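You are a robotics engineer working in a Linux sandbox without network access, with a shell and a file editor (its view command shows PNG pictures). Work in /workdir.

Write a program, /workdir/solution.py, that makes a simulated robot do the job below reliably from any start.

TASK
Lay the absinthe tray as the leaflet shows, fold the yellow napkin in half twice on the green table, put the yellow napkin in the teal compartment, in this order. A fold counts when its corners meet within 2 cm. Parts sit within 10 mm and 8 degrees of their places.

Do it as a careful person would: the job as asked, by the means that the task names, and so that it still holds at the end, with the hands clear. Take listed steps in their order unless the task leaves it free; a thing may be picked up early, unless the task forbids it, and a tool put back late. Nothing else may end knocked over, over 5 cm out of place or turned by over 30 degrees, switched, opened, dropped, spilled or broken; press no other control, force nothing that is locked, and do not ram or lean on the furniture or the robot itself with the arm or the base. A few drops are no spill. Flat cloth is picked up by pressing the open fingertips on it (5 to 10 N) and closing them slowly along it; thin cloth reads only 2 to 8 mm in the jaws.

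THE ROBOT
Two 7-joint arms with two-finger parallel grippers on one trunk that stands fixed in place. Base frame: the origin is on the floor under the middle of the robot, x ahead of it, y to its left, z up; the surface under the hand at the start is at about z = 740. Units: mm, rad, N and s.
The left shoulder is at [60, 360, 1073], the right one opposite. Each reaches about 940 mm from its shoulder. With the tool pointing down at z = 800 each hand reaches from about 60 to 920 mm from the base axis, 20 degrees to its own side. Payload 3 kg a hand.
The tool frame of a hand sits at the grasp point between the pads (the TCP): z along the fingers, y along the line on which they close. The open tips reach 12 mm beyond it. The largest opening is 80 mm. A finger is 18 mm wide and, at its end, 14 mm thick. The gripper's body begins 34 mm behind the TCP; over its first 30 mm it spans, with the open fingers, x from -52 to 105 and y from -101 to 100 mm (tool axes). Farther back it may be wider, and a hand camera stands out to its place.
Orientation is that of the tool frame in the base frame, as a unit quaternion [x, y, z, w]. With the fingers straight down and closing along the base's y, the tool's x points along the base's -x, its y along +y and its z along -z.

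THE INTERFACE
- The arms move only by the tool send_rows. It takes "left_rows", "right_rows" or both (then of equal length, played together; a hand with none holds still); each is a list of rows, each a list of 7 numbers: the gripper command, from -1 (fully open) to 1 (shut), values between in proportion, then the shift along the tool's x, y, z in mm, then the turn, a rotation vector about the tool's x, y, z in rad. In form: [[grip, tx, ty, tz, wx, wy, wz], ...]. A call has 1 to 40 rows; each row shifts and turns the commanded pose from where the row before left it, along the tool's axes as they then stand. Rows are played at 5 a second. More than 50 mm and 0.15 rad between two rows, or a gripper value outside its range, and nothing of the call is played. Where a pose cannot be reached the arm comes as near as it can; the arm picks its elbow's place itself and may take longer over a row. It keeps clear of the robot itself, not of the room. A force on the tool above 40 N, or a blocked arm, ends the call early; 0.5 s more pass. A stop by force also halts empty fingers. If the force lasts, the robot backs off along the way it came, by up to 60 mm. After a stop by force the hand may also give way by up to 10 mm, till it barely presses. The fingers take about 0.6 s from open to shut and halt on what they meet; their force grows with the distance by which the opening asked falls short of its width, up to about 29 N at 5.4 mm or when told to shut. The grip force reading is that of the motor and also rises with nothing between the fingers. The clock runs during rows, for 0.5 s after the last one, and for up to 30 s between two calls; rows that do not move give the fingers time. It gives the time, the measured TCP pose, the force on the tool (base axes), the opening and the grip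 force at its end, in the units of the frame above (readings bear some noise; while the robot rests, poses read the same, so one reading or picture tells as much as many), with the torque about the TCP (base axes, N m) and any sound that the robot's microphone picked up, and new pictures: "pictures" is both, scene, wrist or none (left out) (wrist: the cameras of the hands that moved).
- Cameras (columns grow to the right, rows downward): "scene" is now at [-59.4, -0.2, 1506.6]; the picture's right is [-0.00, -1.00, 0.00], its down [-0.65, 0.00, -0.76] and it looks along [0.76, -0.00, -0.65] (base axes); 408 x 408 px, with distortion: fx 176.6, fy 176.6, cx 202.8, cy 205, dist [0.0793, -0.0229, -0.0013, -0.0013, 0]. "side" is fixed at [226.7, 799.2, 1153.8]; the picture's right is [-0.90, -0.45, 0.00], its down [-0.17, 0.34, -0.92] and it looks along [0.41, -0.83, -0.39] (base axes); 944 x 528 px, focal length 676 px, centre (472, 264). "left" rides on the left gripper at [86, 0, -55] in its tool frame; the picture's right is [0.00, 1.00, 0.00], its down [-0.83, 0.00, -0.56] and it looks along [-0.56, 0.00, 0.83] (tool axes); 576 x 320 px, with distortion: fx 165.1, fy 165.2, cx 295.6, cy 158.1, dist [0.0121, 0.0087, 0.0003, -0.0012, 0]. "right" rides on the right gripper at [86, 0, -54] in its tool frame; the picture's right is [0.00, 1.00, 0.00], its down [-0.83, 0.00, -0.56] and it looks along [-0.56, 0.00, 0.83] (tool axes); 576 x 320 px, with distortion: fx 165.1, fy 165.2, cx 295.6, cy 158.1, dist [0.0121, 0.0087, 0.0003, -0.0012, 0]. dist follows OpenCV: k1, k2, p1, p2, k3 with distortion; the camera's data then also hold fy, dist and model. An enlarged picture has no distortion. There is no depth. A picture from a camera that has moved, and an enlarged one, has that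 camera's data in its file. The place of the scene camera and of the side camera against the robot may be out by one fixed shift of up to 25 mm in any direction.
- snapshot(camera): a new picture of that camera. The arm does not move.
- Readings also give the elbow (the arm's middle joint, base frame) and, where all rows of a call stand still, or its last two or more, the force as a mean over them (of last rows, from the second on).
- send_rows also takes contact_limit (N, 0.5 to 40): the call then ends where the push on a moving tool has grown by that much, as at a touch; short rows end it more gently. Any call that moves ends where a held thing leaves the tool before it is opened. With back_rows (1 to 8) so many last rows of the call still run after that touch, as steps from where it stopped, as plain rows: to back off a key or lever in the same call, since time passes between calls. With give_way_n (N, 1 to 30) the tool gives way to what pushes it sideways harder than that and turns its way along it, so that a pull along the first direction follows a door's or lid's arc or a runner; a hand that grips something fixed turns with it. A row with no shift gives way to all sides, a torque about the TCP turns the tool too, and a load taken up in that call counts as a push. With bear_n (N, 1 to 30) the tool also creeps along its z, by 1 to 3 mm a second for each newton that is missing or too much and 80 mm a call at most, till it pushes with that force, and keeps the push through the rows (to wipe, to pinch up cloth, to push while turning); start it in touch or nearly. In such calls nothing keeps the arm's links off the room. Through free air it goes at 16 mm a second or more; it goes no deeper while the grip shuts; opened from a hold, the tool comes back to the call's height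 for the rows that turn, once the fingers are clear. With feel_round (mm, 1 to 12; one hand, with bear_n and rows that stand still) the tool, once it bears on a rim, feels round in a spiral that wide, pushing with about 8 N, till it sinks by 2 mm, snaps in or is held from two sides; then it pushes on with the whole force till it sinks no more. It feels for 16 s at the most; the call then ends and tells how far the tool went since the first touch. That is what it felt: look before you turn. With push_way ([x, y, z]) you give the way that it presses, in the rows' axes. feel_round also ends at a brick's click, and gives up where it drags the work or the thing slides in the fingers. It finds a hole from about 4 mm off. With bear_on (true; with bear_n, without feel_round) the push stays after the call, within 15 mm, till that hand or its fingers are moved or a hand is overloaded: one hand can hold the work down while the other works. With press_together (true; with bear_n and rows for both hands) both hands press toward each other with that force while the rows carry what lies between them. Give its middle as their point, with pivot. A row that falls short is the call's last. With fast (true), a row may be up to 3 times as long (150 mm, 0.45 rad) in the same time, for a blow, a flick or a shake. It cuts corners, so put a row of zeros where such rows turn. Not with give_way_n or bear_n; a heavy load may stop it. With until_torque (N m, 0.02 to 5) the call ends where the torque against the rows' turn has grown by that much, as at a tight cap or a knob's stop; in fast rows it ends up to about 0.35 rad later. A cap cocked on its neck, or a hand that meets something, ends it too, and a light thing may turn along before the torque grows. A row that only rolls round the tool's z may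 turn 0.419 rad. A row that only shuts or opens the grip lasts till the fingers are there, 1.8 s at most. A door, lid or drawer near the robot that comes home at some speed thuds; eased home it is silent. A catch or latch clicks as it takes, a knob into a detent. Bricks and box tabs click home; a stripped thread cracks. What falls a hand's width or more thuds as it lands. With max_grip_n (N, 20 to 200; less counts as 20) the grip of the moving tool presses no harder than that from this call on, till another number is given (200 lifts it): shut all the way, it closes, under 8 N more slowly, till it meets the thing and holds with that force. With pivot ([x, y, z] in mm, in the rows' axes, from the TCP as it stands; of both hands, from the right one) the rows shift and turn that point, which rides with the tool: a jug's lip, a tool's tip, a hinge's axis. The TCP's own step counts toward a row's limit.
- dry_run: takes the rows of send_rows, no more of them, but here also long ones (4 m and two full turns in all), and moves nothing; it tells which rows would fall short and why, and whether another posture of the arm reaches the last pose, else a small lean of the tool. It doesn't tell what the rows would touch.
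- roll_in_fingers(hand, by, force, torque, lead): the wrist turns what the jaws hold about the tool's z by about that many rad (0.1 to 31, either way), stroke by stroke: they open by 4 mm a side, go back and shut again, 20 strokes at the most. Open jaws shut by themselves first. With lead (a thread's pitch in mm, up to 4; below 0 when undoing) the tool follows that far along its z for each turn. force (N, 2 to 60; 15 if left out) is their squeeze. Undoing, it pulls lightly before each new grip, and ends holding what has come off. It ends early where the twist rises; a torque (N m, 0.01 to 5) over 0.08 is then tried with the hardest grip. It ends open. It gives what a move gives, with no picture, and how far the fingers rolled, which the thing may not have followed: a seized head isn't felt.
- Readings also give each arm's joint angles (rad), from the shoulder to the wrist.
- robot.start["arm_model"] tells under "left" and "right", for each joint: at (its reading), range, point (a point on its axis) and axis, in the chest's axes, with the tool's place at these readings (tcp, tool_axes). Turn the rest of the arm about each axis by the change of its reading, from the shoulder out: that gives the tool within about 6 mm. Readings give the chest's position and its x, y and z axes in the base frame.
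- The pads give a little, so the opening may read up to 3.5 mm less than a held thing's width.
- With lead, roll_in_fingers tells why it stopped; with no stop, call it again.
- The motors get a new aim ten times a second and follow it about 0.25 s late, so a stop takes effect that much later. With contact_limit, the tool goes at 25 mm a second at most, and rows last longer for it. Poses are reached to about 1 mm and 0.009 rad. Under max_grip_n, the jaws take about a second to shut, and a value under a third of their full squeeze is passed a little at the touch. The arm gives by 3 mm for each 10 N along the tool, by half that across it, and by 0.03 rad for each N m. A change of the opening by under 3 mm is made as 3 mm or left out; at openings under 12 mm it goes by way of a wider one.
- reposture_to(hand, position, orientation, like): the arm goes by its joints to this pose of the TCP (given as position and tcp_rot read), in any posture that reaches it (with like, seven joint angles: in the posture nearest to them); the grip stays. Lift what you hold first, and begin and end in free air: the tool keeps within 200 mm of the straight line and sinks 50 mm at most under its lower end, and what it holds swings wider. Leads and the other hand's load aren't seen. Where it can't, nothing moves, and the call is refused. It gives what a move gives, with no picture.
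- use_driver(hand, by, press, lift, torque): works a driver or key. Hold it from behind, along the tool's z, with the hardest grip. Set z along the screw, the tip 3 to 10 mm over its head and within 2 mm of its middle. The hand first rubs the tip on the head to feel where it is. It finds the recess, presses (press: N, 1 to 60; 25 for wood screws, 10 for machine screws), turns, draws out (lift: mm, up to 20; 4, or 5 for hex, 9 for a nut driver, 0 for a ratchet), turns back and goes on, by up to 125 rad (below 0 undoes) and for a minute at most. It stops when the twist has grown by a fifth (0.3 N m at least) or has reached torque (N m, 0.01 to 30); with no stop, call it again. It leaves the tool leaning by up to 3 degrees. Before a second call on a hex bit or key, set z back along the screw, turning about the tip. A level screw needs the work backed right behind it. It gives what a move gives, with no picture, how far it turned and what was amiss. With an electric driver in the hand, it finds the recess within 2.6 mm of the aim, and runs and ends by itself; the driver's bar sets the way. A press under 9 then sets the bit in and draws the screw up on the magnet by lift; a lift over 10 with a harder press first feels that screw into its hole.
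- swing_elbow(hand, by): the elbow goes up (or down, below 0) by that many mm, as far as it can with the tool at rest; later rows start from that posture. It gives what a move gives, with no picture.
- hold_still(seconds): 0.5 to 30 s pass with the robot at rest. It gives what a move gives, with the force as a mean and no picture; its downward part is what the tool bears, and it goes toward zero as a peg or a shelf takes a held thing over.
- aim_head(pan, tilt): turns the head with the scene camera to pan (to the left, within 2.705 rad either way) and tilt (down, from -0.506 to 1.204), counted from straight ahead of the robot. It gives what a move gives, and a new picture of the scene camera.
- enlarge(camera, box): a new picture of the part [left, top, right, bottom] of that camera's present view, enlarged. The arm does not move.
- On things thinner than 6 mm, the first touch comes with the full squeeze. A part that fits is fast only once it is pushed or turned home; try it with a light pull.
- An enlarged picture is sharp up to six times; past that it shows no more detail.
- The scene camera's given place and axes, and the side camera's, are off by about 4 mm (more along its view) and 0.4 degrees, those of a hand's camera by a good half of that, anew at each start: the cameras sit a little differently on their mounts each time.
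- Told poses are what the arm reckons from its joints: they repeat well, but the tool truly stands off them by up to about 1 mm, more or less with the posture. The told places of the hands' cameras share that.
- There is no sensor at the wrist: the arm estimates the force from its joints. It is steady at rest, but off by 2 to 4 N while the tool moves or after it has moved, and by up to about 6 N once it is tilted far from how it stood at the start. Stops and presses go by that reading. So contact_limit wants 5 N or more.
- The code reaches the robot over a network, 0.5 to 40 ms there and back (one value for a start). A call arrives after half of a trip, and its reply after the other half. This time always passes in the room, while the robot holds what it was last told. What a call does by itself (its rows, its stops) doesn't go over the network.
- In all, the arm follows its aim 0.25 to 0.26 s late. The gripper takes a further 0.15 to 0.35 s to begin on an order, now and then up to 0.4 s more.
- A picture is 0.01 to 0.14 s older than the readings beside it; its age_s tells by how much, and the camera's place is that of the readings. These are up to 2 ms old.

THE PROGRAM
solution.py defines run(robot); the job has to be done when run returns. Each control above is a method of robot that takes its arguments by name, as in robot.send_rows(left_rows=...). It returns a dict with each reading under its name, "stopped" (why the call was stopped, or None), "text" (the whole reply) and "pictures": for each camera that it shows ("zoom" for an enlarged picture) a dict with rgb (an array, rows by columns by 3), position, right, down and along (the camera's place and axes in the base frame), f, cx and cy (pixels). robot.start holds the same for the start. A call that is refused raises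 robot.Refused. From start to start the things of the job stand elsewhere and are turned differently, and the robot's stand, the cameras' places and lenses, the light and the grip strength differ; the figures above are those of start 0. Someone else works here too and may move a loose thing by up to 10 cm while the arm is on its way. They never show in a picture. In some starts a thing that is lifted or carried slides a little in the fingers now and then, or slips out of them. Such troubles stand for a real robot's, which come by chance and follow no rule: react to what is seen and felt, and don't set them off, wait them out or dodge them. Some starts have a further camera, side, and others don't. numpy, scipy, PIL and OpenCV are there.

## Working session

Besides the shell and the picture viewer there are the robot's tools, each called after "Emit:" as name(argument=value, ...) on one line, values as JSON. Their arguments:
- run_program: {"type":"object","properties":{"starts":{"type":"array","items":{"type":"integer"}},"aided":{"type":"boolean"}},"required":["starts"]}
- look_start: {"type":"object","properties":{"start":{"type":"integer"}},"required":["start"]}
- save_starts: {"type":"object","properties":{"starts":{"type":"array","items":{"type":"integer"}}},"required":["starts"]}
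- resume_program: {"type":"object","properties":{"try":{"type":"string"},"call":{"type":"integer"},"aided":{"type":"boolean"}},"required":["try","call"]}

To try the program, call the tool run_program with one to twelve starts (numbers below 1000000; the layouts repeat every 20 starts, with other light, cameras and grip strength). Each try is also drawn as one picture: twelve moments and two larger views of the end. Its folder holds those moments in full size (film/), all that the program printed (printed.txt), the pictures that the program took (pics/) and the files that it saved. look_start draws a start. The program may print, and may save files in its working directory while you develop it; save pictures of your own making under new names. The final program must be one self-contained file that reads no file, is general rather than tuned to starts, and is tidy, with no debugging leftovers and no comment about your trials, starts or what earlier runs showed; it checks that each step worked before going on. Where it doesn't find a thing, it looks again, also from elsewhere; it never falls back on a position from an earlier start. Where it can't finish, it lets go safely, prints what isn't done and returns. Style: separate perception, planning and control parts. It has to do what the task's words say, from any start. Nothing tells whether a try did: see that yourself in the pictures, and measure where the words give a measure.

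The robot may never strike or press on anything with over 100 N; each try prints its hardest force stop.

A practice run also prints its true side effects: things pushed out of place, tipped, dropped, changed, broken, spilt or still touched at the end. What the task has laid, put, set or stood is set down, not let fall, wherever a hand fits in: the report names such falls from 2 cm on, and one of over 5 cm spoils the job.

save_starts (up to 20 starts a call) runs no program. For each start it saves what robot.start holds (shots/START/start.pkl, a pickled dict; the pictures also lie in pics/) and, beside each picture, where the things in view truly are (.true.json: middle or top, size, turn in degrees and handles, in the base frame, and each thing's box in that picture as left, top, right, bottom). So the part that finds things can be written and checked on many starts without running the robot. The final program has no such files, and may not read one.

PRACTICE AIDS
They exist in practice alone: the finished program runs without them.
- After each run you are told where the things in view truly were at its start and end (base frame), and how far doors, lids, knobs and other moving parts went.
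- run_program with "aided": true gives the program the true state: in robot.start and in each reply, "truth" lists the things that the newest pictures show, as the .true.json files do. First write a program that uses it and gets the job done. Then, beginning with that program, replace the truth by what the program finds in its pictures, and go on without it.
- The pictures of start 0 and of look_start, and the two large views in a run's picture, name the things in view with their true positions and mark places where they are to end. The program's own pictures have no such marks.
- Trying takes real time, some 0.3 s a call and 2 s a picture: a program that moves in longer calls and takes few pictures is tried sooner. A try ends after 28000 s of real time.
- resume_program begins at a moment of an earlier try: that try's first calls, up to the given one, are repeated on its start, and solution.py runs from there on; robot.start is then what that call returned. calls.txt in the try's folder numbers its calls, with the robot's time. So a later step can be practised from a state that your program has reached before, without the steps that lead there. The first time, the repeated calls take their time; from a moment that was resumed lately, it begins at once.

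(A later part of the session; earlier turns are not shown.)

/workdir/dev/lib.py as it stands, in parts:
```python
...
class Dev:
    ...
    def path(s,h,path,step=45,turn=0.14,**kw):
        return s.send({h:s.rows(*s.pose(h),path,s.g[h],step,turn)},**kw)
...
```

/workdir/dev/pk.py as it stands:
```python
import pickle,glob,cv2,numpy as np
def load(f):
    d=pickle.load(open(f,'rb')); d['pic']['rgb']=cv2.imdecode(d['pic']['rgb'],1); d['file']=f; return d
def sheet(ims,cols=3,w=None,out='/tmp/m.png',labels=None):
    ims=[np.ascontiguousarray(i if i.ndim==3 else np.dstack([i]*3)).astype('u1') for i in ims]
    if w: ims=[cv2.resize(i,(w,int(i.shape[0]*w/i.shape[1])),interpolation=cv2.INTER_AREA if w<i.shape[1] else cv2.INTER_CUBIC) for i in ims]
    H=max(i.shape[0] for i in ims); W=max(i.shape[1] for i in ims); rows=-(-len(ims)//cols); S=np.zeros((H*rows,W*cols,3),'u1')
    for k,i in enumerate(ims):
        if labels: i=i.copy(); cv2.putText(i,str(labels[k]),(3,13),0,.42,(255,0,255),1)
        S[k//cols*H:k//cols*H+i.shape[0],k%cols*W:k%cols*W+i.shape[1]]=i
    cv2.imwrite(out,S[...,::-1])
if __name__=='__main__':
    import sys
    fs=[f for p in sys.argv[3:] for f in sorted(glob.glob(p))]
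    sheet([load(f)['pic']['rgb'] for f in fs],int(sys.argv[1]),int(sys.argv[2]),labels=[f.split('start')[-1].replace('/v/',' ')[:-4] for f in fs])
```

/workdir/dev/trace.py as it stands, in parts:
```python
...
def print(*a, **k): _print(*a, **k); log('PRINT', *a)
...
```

View /tmp/m.png

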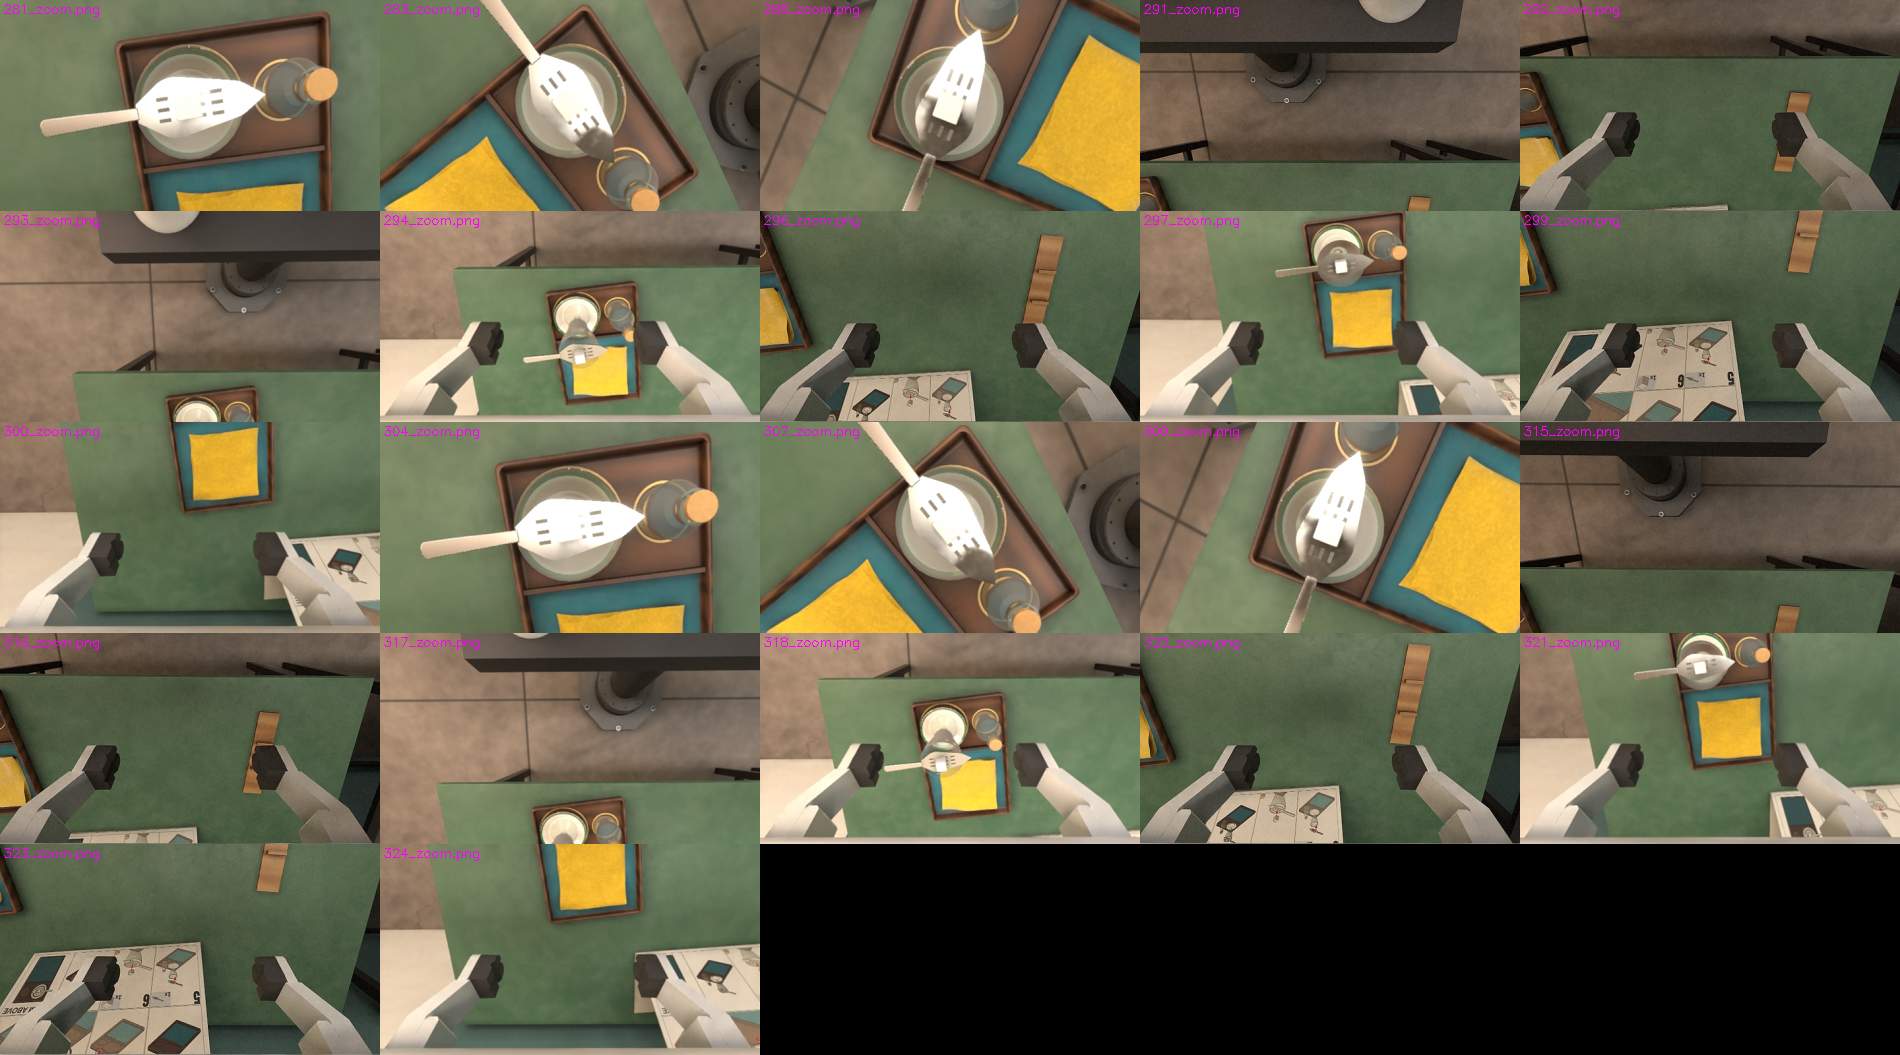

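```bash
cd /workdir && cat src/3_planning.py; sed -n 285,400p src/2_perception.py
```

```text
# ======================================================================== planning

Grip = namedtuple('Grip', 'opening release narrowest widest jaw_step sag lift pace')
Transfer = namedtuple('Transfer', 'cost name hand grasp release spin spot')

# Openings before and after the hold and within it, closing per row, room to slide down in the
# fingers, height to which the part is lifted, and its way per row when it is carried.
GRIPS = {
    'carafe': Grip(60, 56, 20, 34, 6, 14, 32, 24),
    'saucer': Grip(30, 20, 1.5, 12, 30, 0, 70, 30),  # shut slowly, the jaws would halt on its slope
    'glass': Grip(80, 80, 60, 76, 6, 6, 22, 18),
    'spoon': Grip(30, 24, 5, 15, 6, 0, 32, 30),
    'cube': Grip(36, 26, 11, 21, 6, 0, 32, 30),
}
IMPOSSIBLE = 1000.0

HAND_BODY = np.concatenate([
    lattice((-28, 0, 28), np.linspace(-102, 102, 13), (-34,)),
    lattice((-30, 30), np.linspace(-102, 102, 9), (-70, -115)),
    lattice((0,), (-102, 106), (-70, -120)),
    lattice((74, 109), (-14, 14), (-48, -80)),
    lattice((55,), (0,), (-75,)),
    lattice((-37, 37), (-88,), (-150,)),
    ring(46, -145, 8), ring(50, -180, 8)])
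WRIST_RADIUS = 70
UPPER_ARM, FOREARM = 326.6, 392.8


def finger_points(opening):
    half = opening / 2
    side = np.concatenate([lattice((-9, 9), np.linspace(half, half + 14, 5), (12,)),
                           lattice((-9, 9), (half + 15,), (-6,)),
                           lattice((-10, 10), (half + 26,), (-28,))])
    return np.concatenate([side, side * [1, -1, 1]])


def outline_points(name):
    """Points round the foot of a part's prisms, in its own frame."""
    return np.concatenate([
        (lattice((-length, 0, length), (-width, width), (0,))[:, None]
         + ring(rounding, 0, 12) + [x, y, 0]).reshape(-1, 3).round(1)
        for x, y, length, width, rounding, _ in SOLIDS[name]])


def load_points(name, held):
    """The same points in the frame of a tool that has the given pose in the part's frame."""
    return (outline_points(name) - UP * GRIPS[name].sag - held[:3]) @ tool_axes(held)


def carried(pose, held):
    """The frame of an upright part, from the tool's pose in the base frame and in the part's."""
    yaw = pose[3] - held[3]
    return np.append(pose[:3] - placed((0, 0, 0, yaw), held[:3]), yaw)


def wrist_centres(hand, poses):
    along = tool_axes(poses)[..., 2]
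    hub = poses[..., :3] - 207 * along
    inward = shoulder(hand) - hub
    inward -= along * np.sum(inward * along, axis=-1, keepdims=True)
    return hub + 88 * inward / np.linalg.norm(inward, axis=-1, keepdims=True)


def penalty(room, least, ample):
    """Nothing with ample room, growing as the room shrinks, prohibitive below the least."""
    return 4 * (np.maximum(0, ample - room) / (ample - least)) ** 2 + IMPOSSIBLE * (room < least)


def strain(hand, poses):
    """The cost of poses near the limits of the arm, taken with its elbow up."""
    arm = wrist_centres(hand, poses) - shoulder(hand)
    stretch = np.linalg.norm(arm, axis=-1)
    twist = np.abs(wrist_twist(hand, poses))
    cosine = (FOREARM ** 2 + stretch ** 2 - UPPER_ARM ** 2) / (2 * FOREARM * stretch)
    forearm_dip = np.arccos(np.minimum(cosine, 1)) - np.arcsin(arm[..., 2] / stretch) + 12 * DEG
    along = tool_axes(poses)[..., 2]
    outward = np.sum(along[..., :2] * arm[..., :2], axis=-1) / np.hypot(arm[..., 0], arm[..., 1])
    bend = np.arctan2(-along[..., 2], outward) - forearm_dip
    return (penalty(719 - stretch, 4, 30) + penalty(stretch, 218, 280) + penalty(bend, -0.45, 0.05)
            + penalty(164 * DEG - twist, 8 * DEG, 40 * DEG) + 0.1 * twist)


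def within_reach(hand, pose):
    """The pose, leaned toward the shoulder or away from it no more than the arm needs."""
    away = bearing(pose[:3] - shoulder(hand)) - pose[3]
    inward = 1 if distance(pose, shoulder(hand)) > 450 else -1
    for lean in np.arange(0, 36, 4) * DEG * inward:
        leaned = wound(hand, pose + lean * np.array([0, 0, 0, 0, math.cos(away), -math.sin(away)]))
        if 230 < np.linalg.norm(wrist_centres(hand, leaned) - shoulder(hand)) < 705:
            break
    return leaned


def pinch_pose(point, depth, yaw=0.0, pitch=0.0, roll=0.0):
    """The pose whose pads hold the point so far beyond the TCP."""
    pose = pose_at(point, yaw, pitch, roll)
    return shifted(pose, -depth * tool_axes(pose)[:, 2])


def grasps(name, on_rest, to_table):
    """The ways to hold a part: pose to take it, pose to let it go (in its frame), and cost."""
    if name == 'saucer':
        # Held by its sloping wall it hangs askew, so the hand leans out to level it.
        for side, pitch, roll in itertools.product((1, -1), (0, -12, 12), (36, 29, 22)):
            take = pinch_pose((0, 48 * side, 10), 12, 0, pitch * DEG, 22 * DEG * side)
            sin, cos, askew = math.sin(roll * DEG), math.cos(roll * DEG), (51 - roll) * DEG
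            height = 52.9 * cos - 28.2 * sin + 37 * math.sin(askew) + 9 * math.cos(askew)
            leave = pose_at((take[0], 54 * side, height), 0, pitch * DEG, roll * DEG * side)
            yield take, leave, abs(pitch) / 4 + (36 - roll) / 4
        return
    point, depth, tip_gap = {'carafe': ((0, 0, 92), 0, 0), 'glass': ((0, 0, 118), 0, 0),
                             'spoon': ((-40, 0, 2), 7.5, 1), 'cube': ((0, 0, 10), 5, 3)}[name]
    for yaw in (math.pi, 0) if name == 'spoon' else (0,):
        for pitch in np.array([0, 10, -10, 20, -20, 28, -28]) * DEG:
            deep = pinch_pose(point, depth, yaw, pitch)
            lowest = tip_gap + 12 * math.cos(pitch) + 9 * abs(math.sin(pitch))
            shallow = shifted(deep, UP * max(0, lowest - deep[2]))
            take, leave = deep if on_rest else shallow, shallow if to_table or not on_rest else deep
            yield take, leave, (pitch / (14 * DEG)) ** 2 + 2 * (name == 'spoon' and yaw == 0)


def spins(count):
    return np.arange(count) * 2 * math.pi / count


def spun(frame, spin):
    return np.asarray(frame) + [0, 0, 0, spin]


class Linkage:
    """The joints of one arm, which follows a path with the least motion of them."""

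    TWISTING = np.array([0, 0, 1, 0, 0.6, 0, 0])
    CAUTION = np.array([2.5, 1, 2.5, 0.2, 2.5, 1, 1])

    def __init__(self, hand, start):
        model, chest = start['arm_model'][hand], np.array(start['chest position'])
        self.hand, self.rest = hand, np.array(model['at'])
        self.points, self.tcp = model['point'] + chest, model['tcp'] + chest
        self.axes = np.array([unit(axis) for axis in model['axis']])
        self.tool = np.array(model['tool_axes']).T
        self.low, self.high = np.array(model['range']).T

    def forward(self, angles):
        """The tool's place and axes, and the Jacobian (in metres)."""
        turn, shift, points, axes = np.eye(3), np.zeros(3), [], []
        joints = Rotation.from_rotvec(self.axes * (angles - self.rest)[:, None]).as_matrix()
        for point, axis, joint in zip(self.points, self.axes, joints):
            points.append(turn @ point + shift)
            axes.append(turn @ axis)
            shift, turn = shift + turn @ (point - joint @ point), turn @ joint
        tcp = turn @ self.tcp + shift
        return tcp, turn @ self.tool, np.hstack([np.cross(axes, tcp - points) / 1000, axes]).T

    def stepped(self, angles, place, axes):
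        """The angles one step nearer to a pose, and the way they can change under a still tool."""
        here, turned, jacobian = self.forward(angles)
        error = np.append((place - here) / 1000, cv2.Rodrigues(axes @ turned.T)[0])
        left, gains, right = np.linalg.svd(jacobian)
        step = error @ left * gains / (gains ** 2 + 1e-4) @ right[:6]
        return angles + step / max(1, np.abs(step).max() / 0.3), right[6]

    def unwinding(self, angles, place, axes):
        """The postures on the way to the least twisted one for a pose."""
        postures = []
        for _ in range(120):
            before, (angles, free) = angles, self.stepped(angles, place, axes)
            push = np.exp(4 * (angles - self.high)) - np.exp(4 * (self.low - angles))
            angles = angles - free * np.clip(0.4 * free @ (angles * self.TWISTING + 2 * push),
                                             -0.06, 0.06)
            postures.append(angles)
            if np.abs(angles - before).max() < 0.006:
                break
        return postures

    def natural(self, pose):
        way, side = bearing(pose[:3] - shoulder(self.hand)), SIDE[self.hand]
        guess = np.array([-side * way, 0.3, 0, 2.0, 0, 0.8, side * (pose[3] - way)])
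        return self.unwinding(guess, pose[:3], tool_axes(pose))[-1]

    def rehearsal(self, angles, path):
        """The cost of coming near the ends of the joints along a path."""
        path = np.array(path)
        path, leeway = divided(path, step_counts(path, 30, 0.1)), math.inf
        for pose, axes in zip(path, tool_axes(path)):
            for _ in range(2):
                angles, _ = self.stepped(angles, pose[:3], axes)
            room = np.minimum(angles - self.low, self.high - angles) / self.CAUTION
            leeway = min(leeway, room.min())
        return penalty(max(leeway, 0.04), 0.04, 0.3) + 40 * (leeway < 0.04)


class Planner:
    """Chooses grasps and routes among the things of the scene, a dict of frames by name."""

    def __init__(self, scene, linkages):
        self.scene, self.linkages = scene, linkages
        self.failures = []  # part, hand and yaw of each grasp that has led to trouble

    def places(self, name):
        """Where a part belongs, counted from the tray and from the part that bears it."""
        scene = self.scene
        places = placed(scene['tray'], [(*PLACES[name], 0)] * 2)
        if SUPPORT[name] != 'tray':
            seat = placed(scene[SUPPORT[name]], (BLADE_MIDDLE * (name == 'cube'), 0, 0))
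            places[1, :2] += (seat - placed(scene['tray'], PLACES['saucer']))[:2]
        return places

    def goal(self, name):
        return self.places(name).mean(axis=0)

    def misfit(self, name):
        """How far a part is from its place, as a share of what the task allows."""
        errors = self.scene[name] - self.places(name)
        turn = wrap(errors[0, 3], 2 * math.pi / SYMMETRY[name]) * (SYMMETRY[name] != ROUND)
        return max(np.linalg.norm(errors[:, :3], axis=1).max() / 10, abs(turn) / (8 * DEG))

    def doubt(self, name, hand, yaw):
        """The cost of a grasp like those that have failed."""
        return sum(3 for failure in self.failures
                   if failure[:2] == (name, hand) and abs(wrap(failure[2] - yaw)) < 30 * DEG)

    def prisms(self, points, skip):
        """For each prism near the points: their distances beside it and over its top."""
        low, high = points[..., :2].reshape(-1, 2).min(0), points[..., :2].reshape(-1, 2).max(0)
        for name, frame in self.scene.items():
            outside = np.linalg.norm(np.clip(frame[:2], low, high) - frame[:2])
            if name in skip or (outside > 400 and name != 'table'):
                continue
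            local = seen_from(frame, points)
            for x, y, length, width, rounding, top in SOLIDS[name]:
                dx, dy = np.abs(local[..., 0] - x) - length, np.abs(local[..., 1] - y) - width
                beside = (np.hypot(np.maximum(dx, 0), np.maximum(dy, 0))
                          + np.minimum(np.maximum(dx, dy), 0) - rounding)
                yield beside, local[..., 2] - top

    def gaps(self, points, skip=()):
        """For each prism near the points: their distances from it."""
        for beside, over in self.prisms(points, skip):
            yield (np.hypot(np.maximum(beside, 0), np.maximum(over, 0))
                   + np.minimum(np.maximum(beside, over), 0))

    @staticmethod
    def hand_points(hand, poses, tool_points):
        """The wrist, then the given points of the tool, at each of the poses."""
        points = poses[:, None, :3] + np.einsum('kij,nj->kni', tool_axes(poses), tool_points)
        return np.concatenate([wrist_centres(hand, poses)[:, None], points], axis=1)

    def crowding(self, hand, poses, opening, skip=()):
        """The cost of poses that bring the hand close to things."""
        points = self.hand_points(hand, poses, np.concatenate([HAND_BODY, finger_points(opening)]))
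        cost, body = np.zeros(len(poses)), len(HAND_BODY) + 1
        for gap in self.gaps(points, skip):
            gap[:, 0] -= WRIST_RADIUS
            cost += penalty(gap[:, :body].min(axis=1), 3, 28)
            cost += penalty(gap[:, body:].min(axis=1), -1, 7)
        return cost

    def best_spins(self, hand, frame, local, turns, opening, skip):
        """Costs and turns about a thing's axis for a pose in its frame: a few good ones."""
        poses = wound(hand, [placed(spun(frame, turn), local) for turn in turns])
        cost = np.maximum(strain(hand, poses), strain(hand, shifted(poses, UP * 60)))
        if cost.min() < IMPOSSIBLE:
            cost += self.crowding(hand, poses, opening, skip)
        chosen = []
        while cost.min() < IMPOSSIBLE and len(chosen) < 3:
            chosen.append((cost.min(), turns[cost.argmin()]))
            cost[np.abs(wrap(turns - chosen[-1][1])) < 40 * DEG] = IMPOSSIBLE
        return chosen

    def viewpoint(self, hand, point, yaw, height):
        """A pose from which the hand's camera looks at a point, if it can from straight above."""
        changes = lattice(spins(4), np.array([0, 17, 34]) * DEG, np.array([0, -15, 15]) * DEG)
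        poses = np.array([pose_at(point, *change + (yaw, -19 * DEG, 0)) for change in changes])
        sight = (86 - height * math.sin(19 * DEG), 0, height * math.cos(19 * DEG) - 55)
        poses = wound(hand, shifted(poses, -tool_axes(poses) @ sight))
        cost = strain(hand, poses) + self.crowding(hand, poses, 80)
        return poses[np.argmin(cost + 2 * (changes[:, 0] > 0) + 6 * np.abs(changes[:, 1:]).sum(1))]

    def release_pose(self, move, held):
        target = self.goal(move.name) if move.spot is None else move.spot
        return wound(move.hand, placed(spun(target, move.spin), held))

    def carrying_cost(self, move):
        linkage = self.linkages[move.hand]
        start = shifted(wound(move.hand, placed(self.scene[move.name], move.grasp)), UP * 50)
        end = self.release_pose(move, move.release)
        path = self.route(move.hand, start, shifted(end, UP * 35), linkage.natural(start), 30,
                          load_points(move.name, move.release), (move.name,))
        return linkage.rehearsal(linkage.natural(start), [*path, end, shifted(end, UP * 90)])

    def transfer(self, name, spot=None, bound=IMPOSSIBLE):
        """The best way for one hand to bring a part to its goal, or to a spot on the table."""
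        frame, grip, turns = self.scene[name], GRIPS[name], spins(SYMMETRY[name])
        target = self.goal(name) if spot is None else spot
        on_rest = name == 'spoon' and frame[2] > TABLE + 10
        ways, options, best = grasps(name, on_rest, spot is not None), [], None
        for hand, (take, leave, cost) in itertools.product(HANDS, ways):
            takes = self.best_spins(hand, frame, take, turns, grip.opening,
                                    (name, 'rest') if on_rest else (name,))
            leaves = takes and self.best_spins(hand, target, leave, turns, grip.release, (name,))
            for (taking, turn), (leaving, spin) in itertools.product(takes, leaves):
                grasp = placed((0, 0, 0, turn), take)
                total = cost + taking + leaving + self.doubt(name, hand, frame[3] + grasp[3])
                options.append(Transfer(total, name, hand, grasp, leave, spin, spot))
        for option in sorted(options, key=lambda option: option.cost)[:12]:
            if option.cost < bound - 0.5:
                option = option._replace(cost=option.cost + self.carrying_cost(option))
                if option.cost < bound:
                    best, bound = option, option.cost
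        return best

    def free_spots(self, name, napkin):
        """Clear spots that both arms reach, the most promising first."""
        front, frame, goal = self.scene['table'][0], self.scene[name], self.goal(name)
        size = np.linalg.norm(outline_points(name), axis=1).max()
        spots = lattice(np.arange(front + size + 35, 760, 30), np.arange(-300, 301, 30), (TABLE,))
        cost = sum(np.linalg.norm(spots[:, :2] - end[:2], axis=1) for end in (frame, goal)) / 150
        for hand in HANDS:
            cost += penalty(830 - np.linalg.norm(spots[:, :2] - shoulder(hand)[:2], axis=1), 0, 90)
        for beside, over in self.prisms(spots, (name, 'table')):
            cost += penalty(beside - size, 8, 40 if over[0] > -30 else 110)
        inside = np.array([cv2.pointPolygonTest(napkin[:, :2].astype('f4'), tuple(spot[:2]), True)
                           for spot in spots])
        cost += 1.5 * (inside > 0) + 4 * (np.abs(inside) < size + 12)
        spots[:, 2] += inside > 0
        return [spots[i] for i in np.argsort(cost)[:4] if cost[i] < IMPOSSIBLE]

    def next_transfer(self, name, napkin):
        """Straight to the goal if one hand can do that with ease, else by way of a free spot."""
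        best = self.transfer(name)
        if best and best.cost < 12:
            return best
        bound = best.cost - 6 if best else IMPOSSIBLE
        turns = spins(8) if name == 'spoon' else [self.scene['tray'][3]]
        for point, turn in itertools.product(self.free_spots(name, napkin), turns):
            spot = np.array([*point, turn])
            first = self.transfer(name, spot, bound)
            second = first and Planner({**self.scene, name: spot}, self.linkages).transfer(
                name, bound=bound - first.cost)
            if second:
                best, bound = first, first.cost + second.cost
        if best is None:
            raise Trouble(f'no way to bring the {name} to its place')
        return best

    def route(self, hand, start, goal, angles, opening, load=(), skip=()):
        """Poses from start to goal that keep the hand and its load, in tool points, off all things.

        The load stays low, and over the bare table where it can.
        """
        tool = np.concatenate([HAND_BODY, finger_points(opening), np.reshape(load, (-1, 3))])
        middle, best = (start + goal) / 2, (math.inf, None)
        detours = [np.zeros(3), *ring(90, 0, 6), *ring(190, 0, 8)]
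        for detour, share in itertools.product(detours, (0.5, 0.1, 0.9)):
            via = shifted(middle, detour)
            via[3:] = start[3:] + share * (goal[3:] - start[3:])
            corners = np.array([start, via, goal])
            path = np.vstack([start, divided(corners, step_counts(corners, 30, 0.14))])
            rise, exposed = np.zeros(len(path)), np.zeros(len(path), bool)
            for beside, over in self.prisms(self.hand_points(hand, path, tool), skip):
                beside[:, 0] -= WRIST_RADIUS
                over[:, 0] -= WRIST_RADIUS
                rise = np.maximum(rise, np.where(beside < 24, 16 - over, 0).max(axis=1))
            if len(load):
                for beside, _ in self.prisms(self.hand_points(hand, path, load), (*skip, 'table')):
                    exposed |= beside[:, 1:].min(axis=1) < 12
            height = path[:, 2] + ndimage.maximum_filter1d(rise, 3)
            path[:, 2] = np.minimum(np.maximum.accumulate(height),
                                    np.maximum.accumulate(height[::-1])[::-1])
            climb = path[:, 2].max() - max(start[2], goal[2])
            effort = strain(hand, path).max() - strain(hand, np.array([start, goal])).max()
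            effort = max(0, effort) + 0.7 * max(0, exposed.sum() - 4)
            cost = len(path) * 0.3 + climb / (12 if len(load) else 40) + effort
            if cost < best[0]:
                path = np.vstack([path, goal])
                winding = self.linkages[hand].rehearsal(angles, [start, *path])
                best = min(best, (cost + winding, path), key=lambda option: option[0])
                if climb < 15 and effort + winding < 1:
                    break
        return best[1]

    def calibrate(self, pictures):
        """Takes pictures in which the open fingers stand before changing ground."""
        views = [View(picture, 100 * UP, np.array([[0, 1, 0], [1, 0, 0], -UP]))
                 for picture in pictures]
        self.balance(views)
        ends = []
        for side in (1, -1):
            model = [Layer(0, [np.multiply(PAD_EDGES, (1, side))])]
            corner = search(model, views, np.array([44, 60 * side, 0, 0]), 9, [0], 0.4).frame
            ends.append(np.array([corner[1], corner[0], 100]))
        middle = (ends[0] + ends[1]) * PAD_CORNER[1] / (ends[0][0] - ends[1][0])
        self.place = np.multiply(PAD_CORNER, (1, 0, 1)) - middle @ self.axes

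    def stance(self):
        return self.arms.pose(self.name), self.arms.opening(self.name)

    def view(self, picture, stance=None):
        """The view in a pose and with an opening, less the hand itself and the horizon."""
        pose, opening = stance or self.stance()
        axes = tool_axes(pose)
        view = View(picture, pose[:3] + axes @ self.place, self.axes @ axes.T)
        view.tints -= self.tint
        for side, outline in itertools.product((1, -1), FINGER_OUTLINES):
            corners = [(x, (opening / 2 + y) * side, z) for x in (-12, 12) for y, z in outline]
            view.hide(pose[:3] + corners @ axes.T)
        view.hide(pose[:3] + lattice((-900, 16), (-900, 900), (-35,)) @ axes.T)
        grid = np.dstack(np.meshgrid(*map(np.arange, view.clear.shape[::-1]))).astype('f4')
        view.clear *= view.rays(grid)[..., 2] < -0.1
        return view


class Eyes:
    """Keeps the scene, a dict of frames by name, and measures the napkin."""

    def __init__(self, robot, arms):
        self.cameras = {hand: HandCamera(robot, arms, hand) for hand in HANDS}
        self.head = Camera(robot, 'scene')
        self.scene, self.napkin, self.shots = {}, None, {hand: [] for hand in HANDS}

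    def glance(self, near):
        """Takes each hand's picture of the table under it, and one of what lies nearer."""
        for hand, camera in self.cameras.items():
            column = camera.whole['cx']
            for top in (2, 102) if near else (102,):
                picture = camera.shoot((column - 180, top, column + 180, top + 200))
                self.shots[hand].append((picture, camera.stance()))

    def take_stock(self, laid):
        """Finds all but the laid parts in the glances taken; returns the names that it missed."""
        views, missed = [], []
        for hand, camera in self.cameras.items():
            shots, self.shots[hand] = self.shots[hand], []
            if not self.scene:
                camera.calibrate([picture for picture, _ in shots[1:]])
            views += [camera.view(*shot) for shot in shots]
        outline = napkin_outline(views, np.array([600, 0, TABLE + 1]), (450, 650), 2)
        if outline is None:
            missed.append('napkin')
        else:
            self.napkin = corners_of(outline)
        for name in MODELS:
            settled = name in laid or (name == 'table' and name in self.scene)
            if not settled and not self.recognise(name, views):
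                missed.append(name)
                continue
            for view in views:
                view.cross_out(name, self.scene[name])
        return missed

    def recognise(self, name, views):
        """Looks for a thing where it was last, and then everywhere."""
        known = self.scene.get(name)
        if known is not None and self.confirm(name, views, known, 12):
            if np.all(np.abs(self.scene[name] - known) < (5, 5, 1, 2 * DEG)):
                self.scene[name] = known  # it may have been measured from nearer by
            return True
        front = self.scene.get('table', [370])[0]
        if name == 'table':
            searches = [((front, 0, TABLE), (220, 0), 0)]
        else:
            searches = [((front + 350, 0, TABLE), (350, 700), 0.25 if name == 'leaflet' else 4)]
        if name == 'spoon' and 'rest' in self.scene:
            searches.append((self.scene['rest'][:3] + UP * HEIGHT['rest'], 60, 4))
        match = max((locate(name, views, np.append(middle, 0), reach, swing)
                     for middle, reach, swing in searches), key=lambda match: match.fit)
        if name in PARTS and match.frame[2] == TABLE:
            standing = shifted(match.frame, UP * self.footing(match.frame))
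            match = locate(name, views, standing, 8, 0.1)
        if known is not None and on_glass(known):  # hard to make out from afar: a near look decides
            self.accept(name, match, lenient=False)
            return True
        return self.accept(name, match, lenient=True)

    def footing(self, frame):
        """How far the tray's floor raises a part that lies in that place."""
        _, _, length, width, _, floor = SOLIDS['tray'][0]
        x, y, _ = seen_from(self.scene.get('tray', np.zeros(4)), frame[:3])
        return floor * (abs(x) < length and abs(y) < width)

    def look(self, hand, point, span):
        return self.cameras[hand].look(point, span)

    def look_at(self, hand, name, span):
        return self.look(hand, self.scene[name][:3] + UP * HEIGHT[name], span)

    def accept(self, name, match, lenient):
        good = match.fit > GOOD_FIT[name] * (0.7 if lenient else 1)
        if good:
            self.scene[name] = match.frame
        return good

    def confirm(self, name, views, frame, reach, swing=0.2, lenient=False):
        """Notes where a thing is, if it is seen within reach of a frame."""
        return self.accept(name, locate(name, views, frame, reach, swing), lenient)

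    def has_moved(self, hand, name):
```

```bash
cd /workdir && grep -n "GOOD_FIT =" -A3 src/*.py; sed -n '/^def search/,/^def locate/p' src/2_perception.py; python3 - <<'E'
import json,glob
for run in ('runs/089_start1012','runs/089_start1001'):
    print(run)
    out=[]
    for f in sorted(glob.glob(run+'/pics/*_zoom.json')):
        j=json.load(open(f)); out.append('%s:%s'%(f[-13:-10],','.join('%.0f'%x for x in j.get('position',j.get('pos',[0]*3)))))
    print(' '.join(out[:75]))
E
```

```text
src/2_perception.py:56:GOOD_FIT = {'table': 0.4, 'leaflet': 0.5, 'tray': 0.55, 'rest': 0.45, 'saucer': 0.5, 'carafe': 0.3,
src/2_perception.py-57-            'spoon': 0.28, 'cube': 0.36, 'glass': 0.22}
src/2_perception.py-58-PAD_CORNER = (8.1, 50.0, -4.9)  # of an open finger, where it is nearest to the camera
src/2_perception.py-59-FINGER_OUTLINES = [[(-1, 13), (15, 13), (15, -8), (-1, -8)],
def search(model, views, frame, reach, turns, cell):
    """Where near a frame, and in which of the turns from it, a model fits the views best."""
    yaws, reach = frame[3] + np.asarray(turns, float), np.ceil(np.broadcast_to(reach, 2) / cell)
    fits = np.zeros((len(yaws), *(2 * reach + 1).astype(int)), 'f4')
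    for layer in model:
        half = int((extent(layer) + 2) / cell) + 3
        patch = Patch(frame[:3] + UP * layer.z, (reach + half - 0.01) * cell, cell)
        found, cover = map(sum, zip(*(view.evidence(patch, layer.colour) for view in views)))
        found = np.zeros(3, 'f4') + found / np.maximum(cover, 1)
        for fit, weights in zip(fits, templates(layer, yaws, cell, half)):
            fit += cv2.matchTemplate(found, weights, cv2.TM_CCORR)
    fits /= sum(layer.weight * (2 if layer.colour else 1) for layer in model)
    peak = np.array(np.unravel_index(fits.argmax(), fits.shape))
    low = np.maximum(peak - 3, 0)
    near = fits[tuple(slice(a, b + 4) for a, b in zip(low, peak))]
    turn, *cells = low + ndimage.center_of_mass(np.maximum(near - fits.max() * 0.9, 1e-9))
    return Match(float(fits.max()), np.array([*frame[:2] + (cells - reach) * cell, frame[2],
                                              np.interp(turn, range(len(yaws)), yaws)]))


def locate(name, views, frame, reach, swing):
runs/089_start1012
003:337,270,1139 004:337,270,1139 005:336,-290,1140 006:336,-290,1140 008:497,269,1138 009:497,-291,1139 012:658,268,1139 013:657,-290,1140 020:417,-507,975 024:324,308,1014 026:329,310,926 036:445,-503,908 044:444,-501,976 049:326,312,935 057:337,268,1139 058:337,268,1139 059:338,-290,1140 061:338,-290,1140 063:498,270,1139 064:498,-292,1140 066:657,269,1140 067:657,-290,1140 078:296,100,931 080:296,100,847 090:543,-476,868 097:555,-480,886 101:489,152,1047 103:491,151,961 110:307,239,1138 111:307,239,1138 112:307,-319,1140 113:307,-319,1140 115:468,240,1140 116:468,-321,1140 118:627,239,1139 119:626,-320,1138 128:486,128,1046 130:485,127,960 139:353,-561,958 145:356,-562,1015 149:552,335,966 151:556,334,882 160:434,-532,1001 161:434,-532,1001 167:436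,-532,1046 171:508,-39,936 173:509,-40,849 181:364,-581,984 187:366,-580,1033 193:299,-44,980 195:462,-45,1120 198:453,171,998 199:468,-260,996 221:395,-5,1069 223:302,167,967 227:292,-186,967 248:427,149,881 249:434,-147,881 261:438,5,1042 267:443,1,1043 279:498,104,1044 284:-62,-8,1503 286:-62,-8,1503 288:-61,-8,1503 290:-62,-8,1503 292:-62,-8,1503 294:-62,-8,1503 302:293,70,943 303:293,70,943 327:538,-388,1066 334:539,-388,1065 336:431,-526,1086
runs/089_start1001
003:335,271,1140 004:336,271,1140 005:337,-290,1140 006:337,-290,1140 008:498,271,1138 009:497,-290,1140 012:657,271,1140 013:658,-290,1141 020:541,-467,975 026:626,495,1027 028:624,495,940 042:307,241,1141 043:307,241,1141 044:308,-320,1140 045:308,-320,1140 047:467,242,1139 048:468,-319,1140 051:627,241,1138 052:626,-320,1140 062:681,489,1027 064:680,488,941 086:535,-171,1028 088:534,-170,944 096:390,-522,928 103:390,-521,992 108:398,169,932 110:396,167,849 119:306,241,1138 120:306,241,1138 121:307,-320,1140 122:307,-320,1140 124:467,242,1139 125:468,-320,1140 128:626,242,1140 129:627,-319,1140 142:337,271,1139 143:337,271,1139 144:336,-289,1139 145:336,-289,1139 147:496,271,1139 148:498,-289,1140 150:656,271,1140 151:656,-290,1140 162:402,182,931 164:400,181,848 173:632,-359,870 179:643,-356,886 183:586,170,1013 185:582,169,928 193:487,-525,928 199:491,-527,982 203:342,445,941 205:341,445,854 211:392,31,844 223:570,30,922 225:551,30,924 227:551,31,839 234:545,-465,981 235:544,-465,981 242:545,-465,1019 246:644,292,934 249:646,292,849 266:564,126,936 268:563,128,850 276:485,-478,986 282:481,-479,1032 288:349,9,979 291:510,10,1120 295:503,226,998 296:519,-206,998 317:446,-4,1070 319:356,172,964 322:348,-179,965 342:456,148,880 343:459,-147,882
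```

View /workdir/runs/089_start1001/film.png

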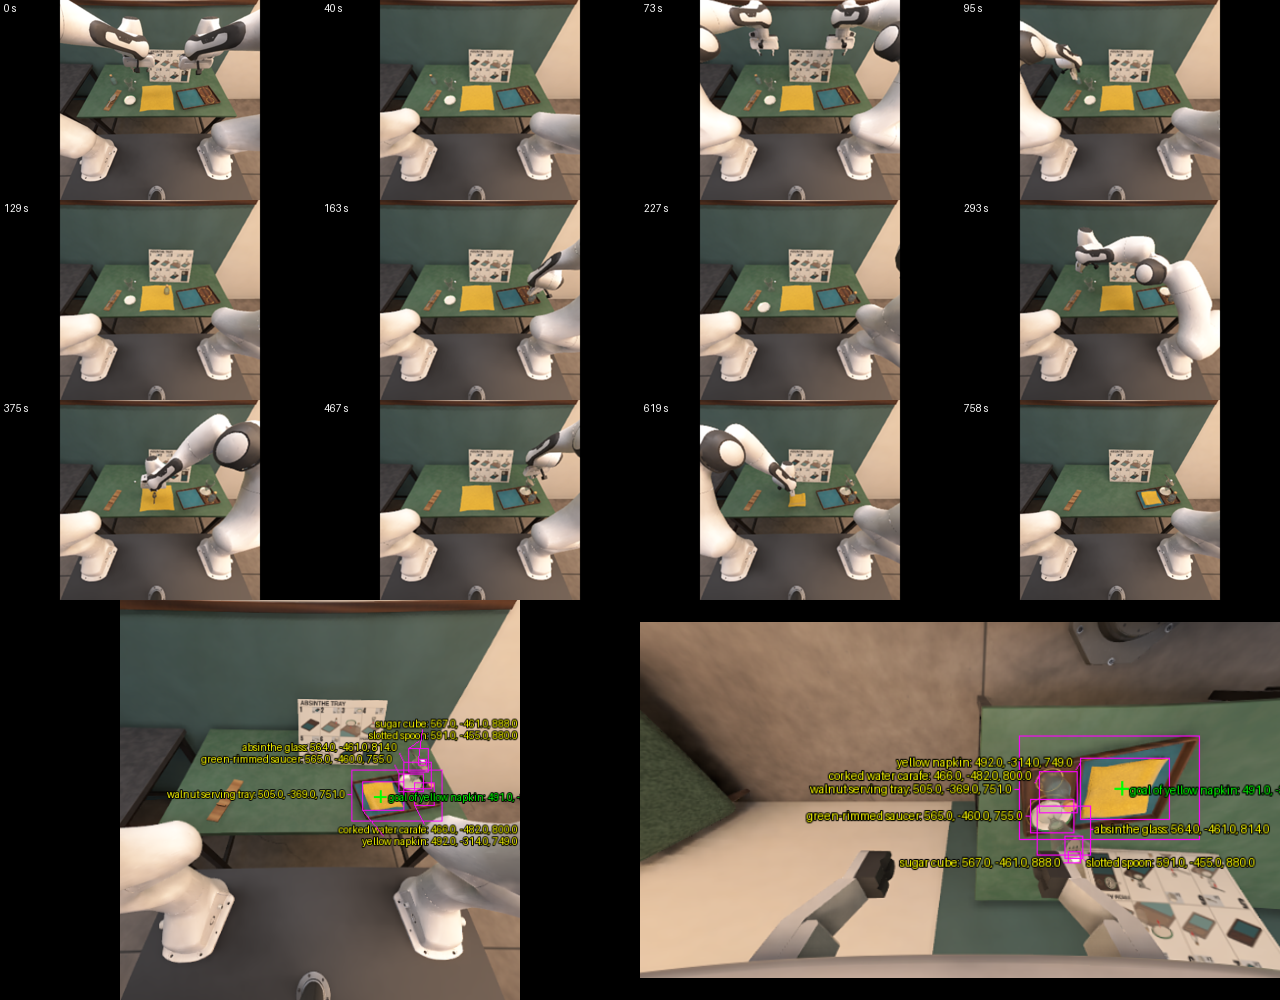

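```bash
cd /workdir && python3 - <<'E'
import sys; sys.path.insert(0,'dev')
from pk import sheet
import cv2,glob
fs=['runs/089_start1001/pics/%s_zoom.png'%n for n in ('012','108','110','124','162','164')]+['runs/089_start1012/pics/%s_zoom.png'%n for n in ('049','078','101','103','128','130')]
sheet([cv2.imread(f)[...,::-1] for f in fs],3,560,labels=[f[-22:] for f in fs])
E
```

```text
(no output)
```

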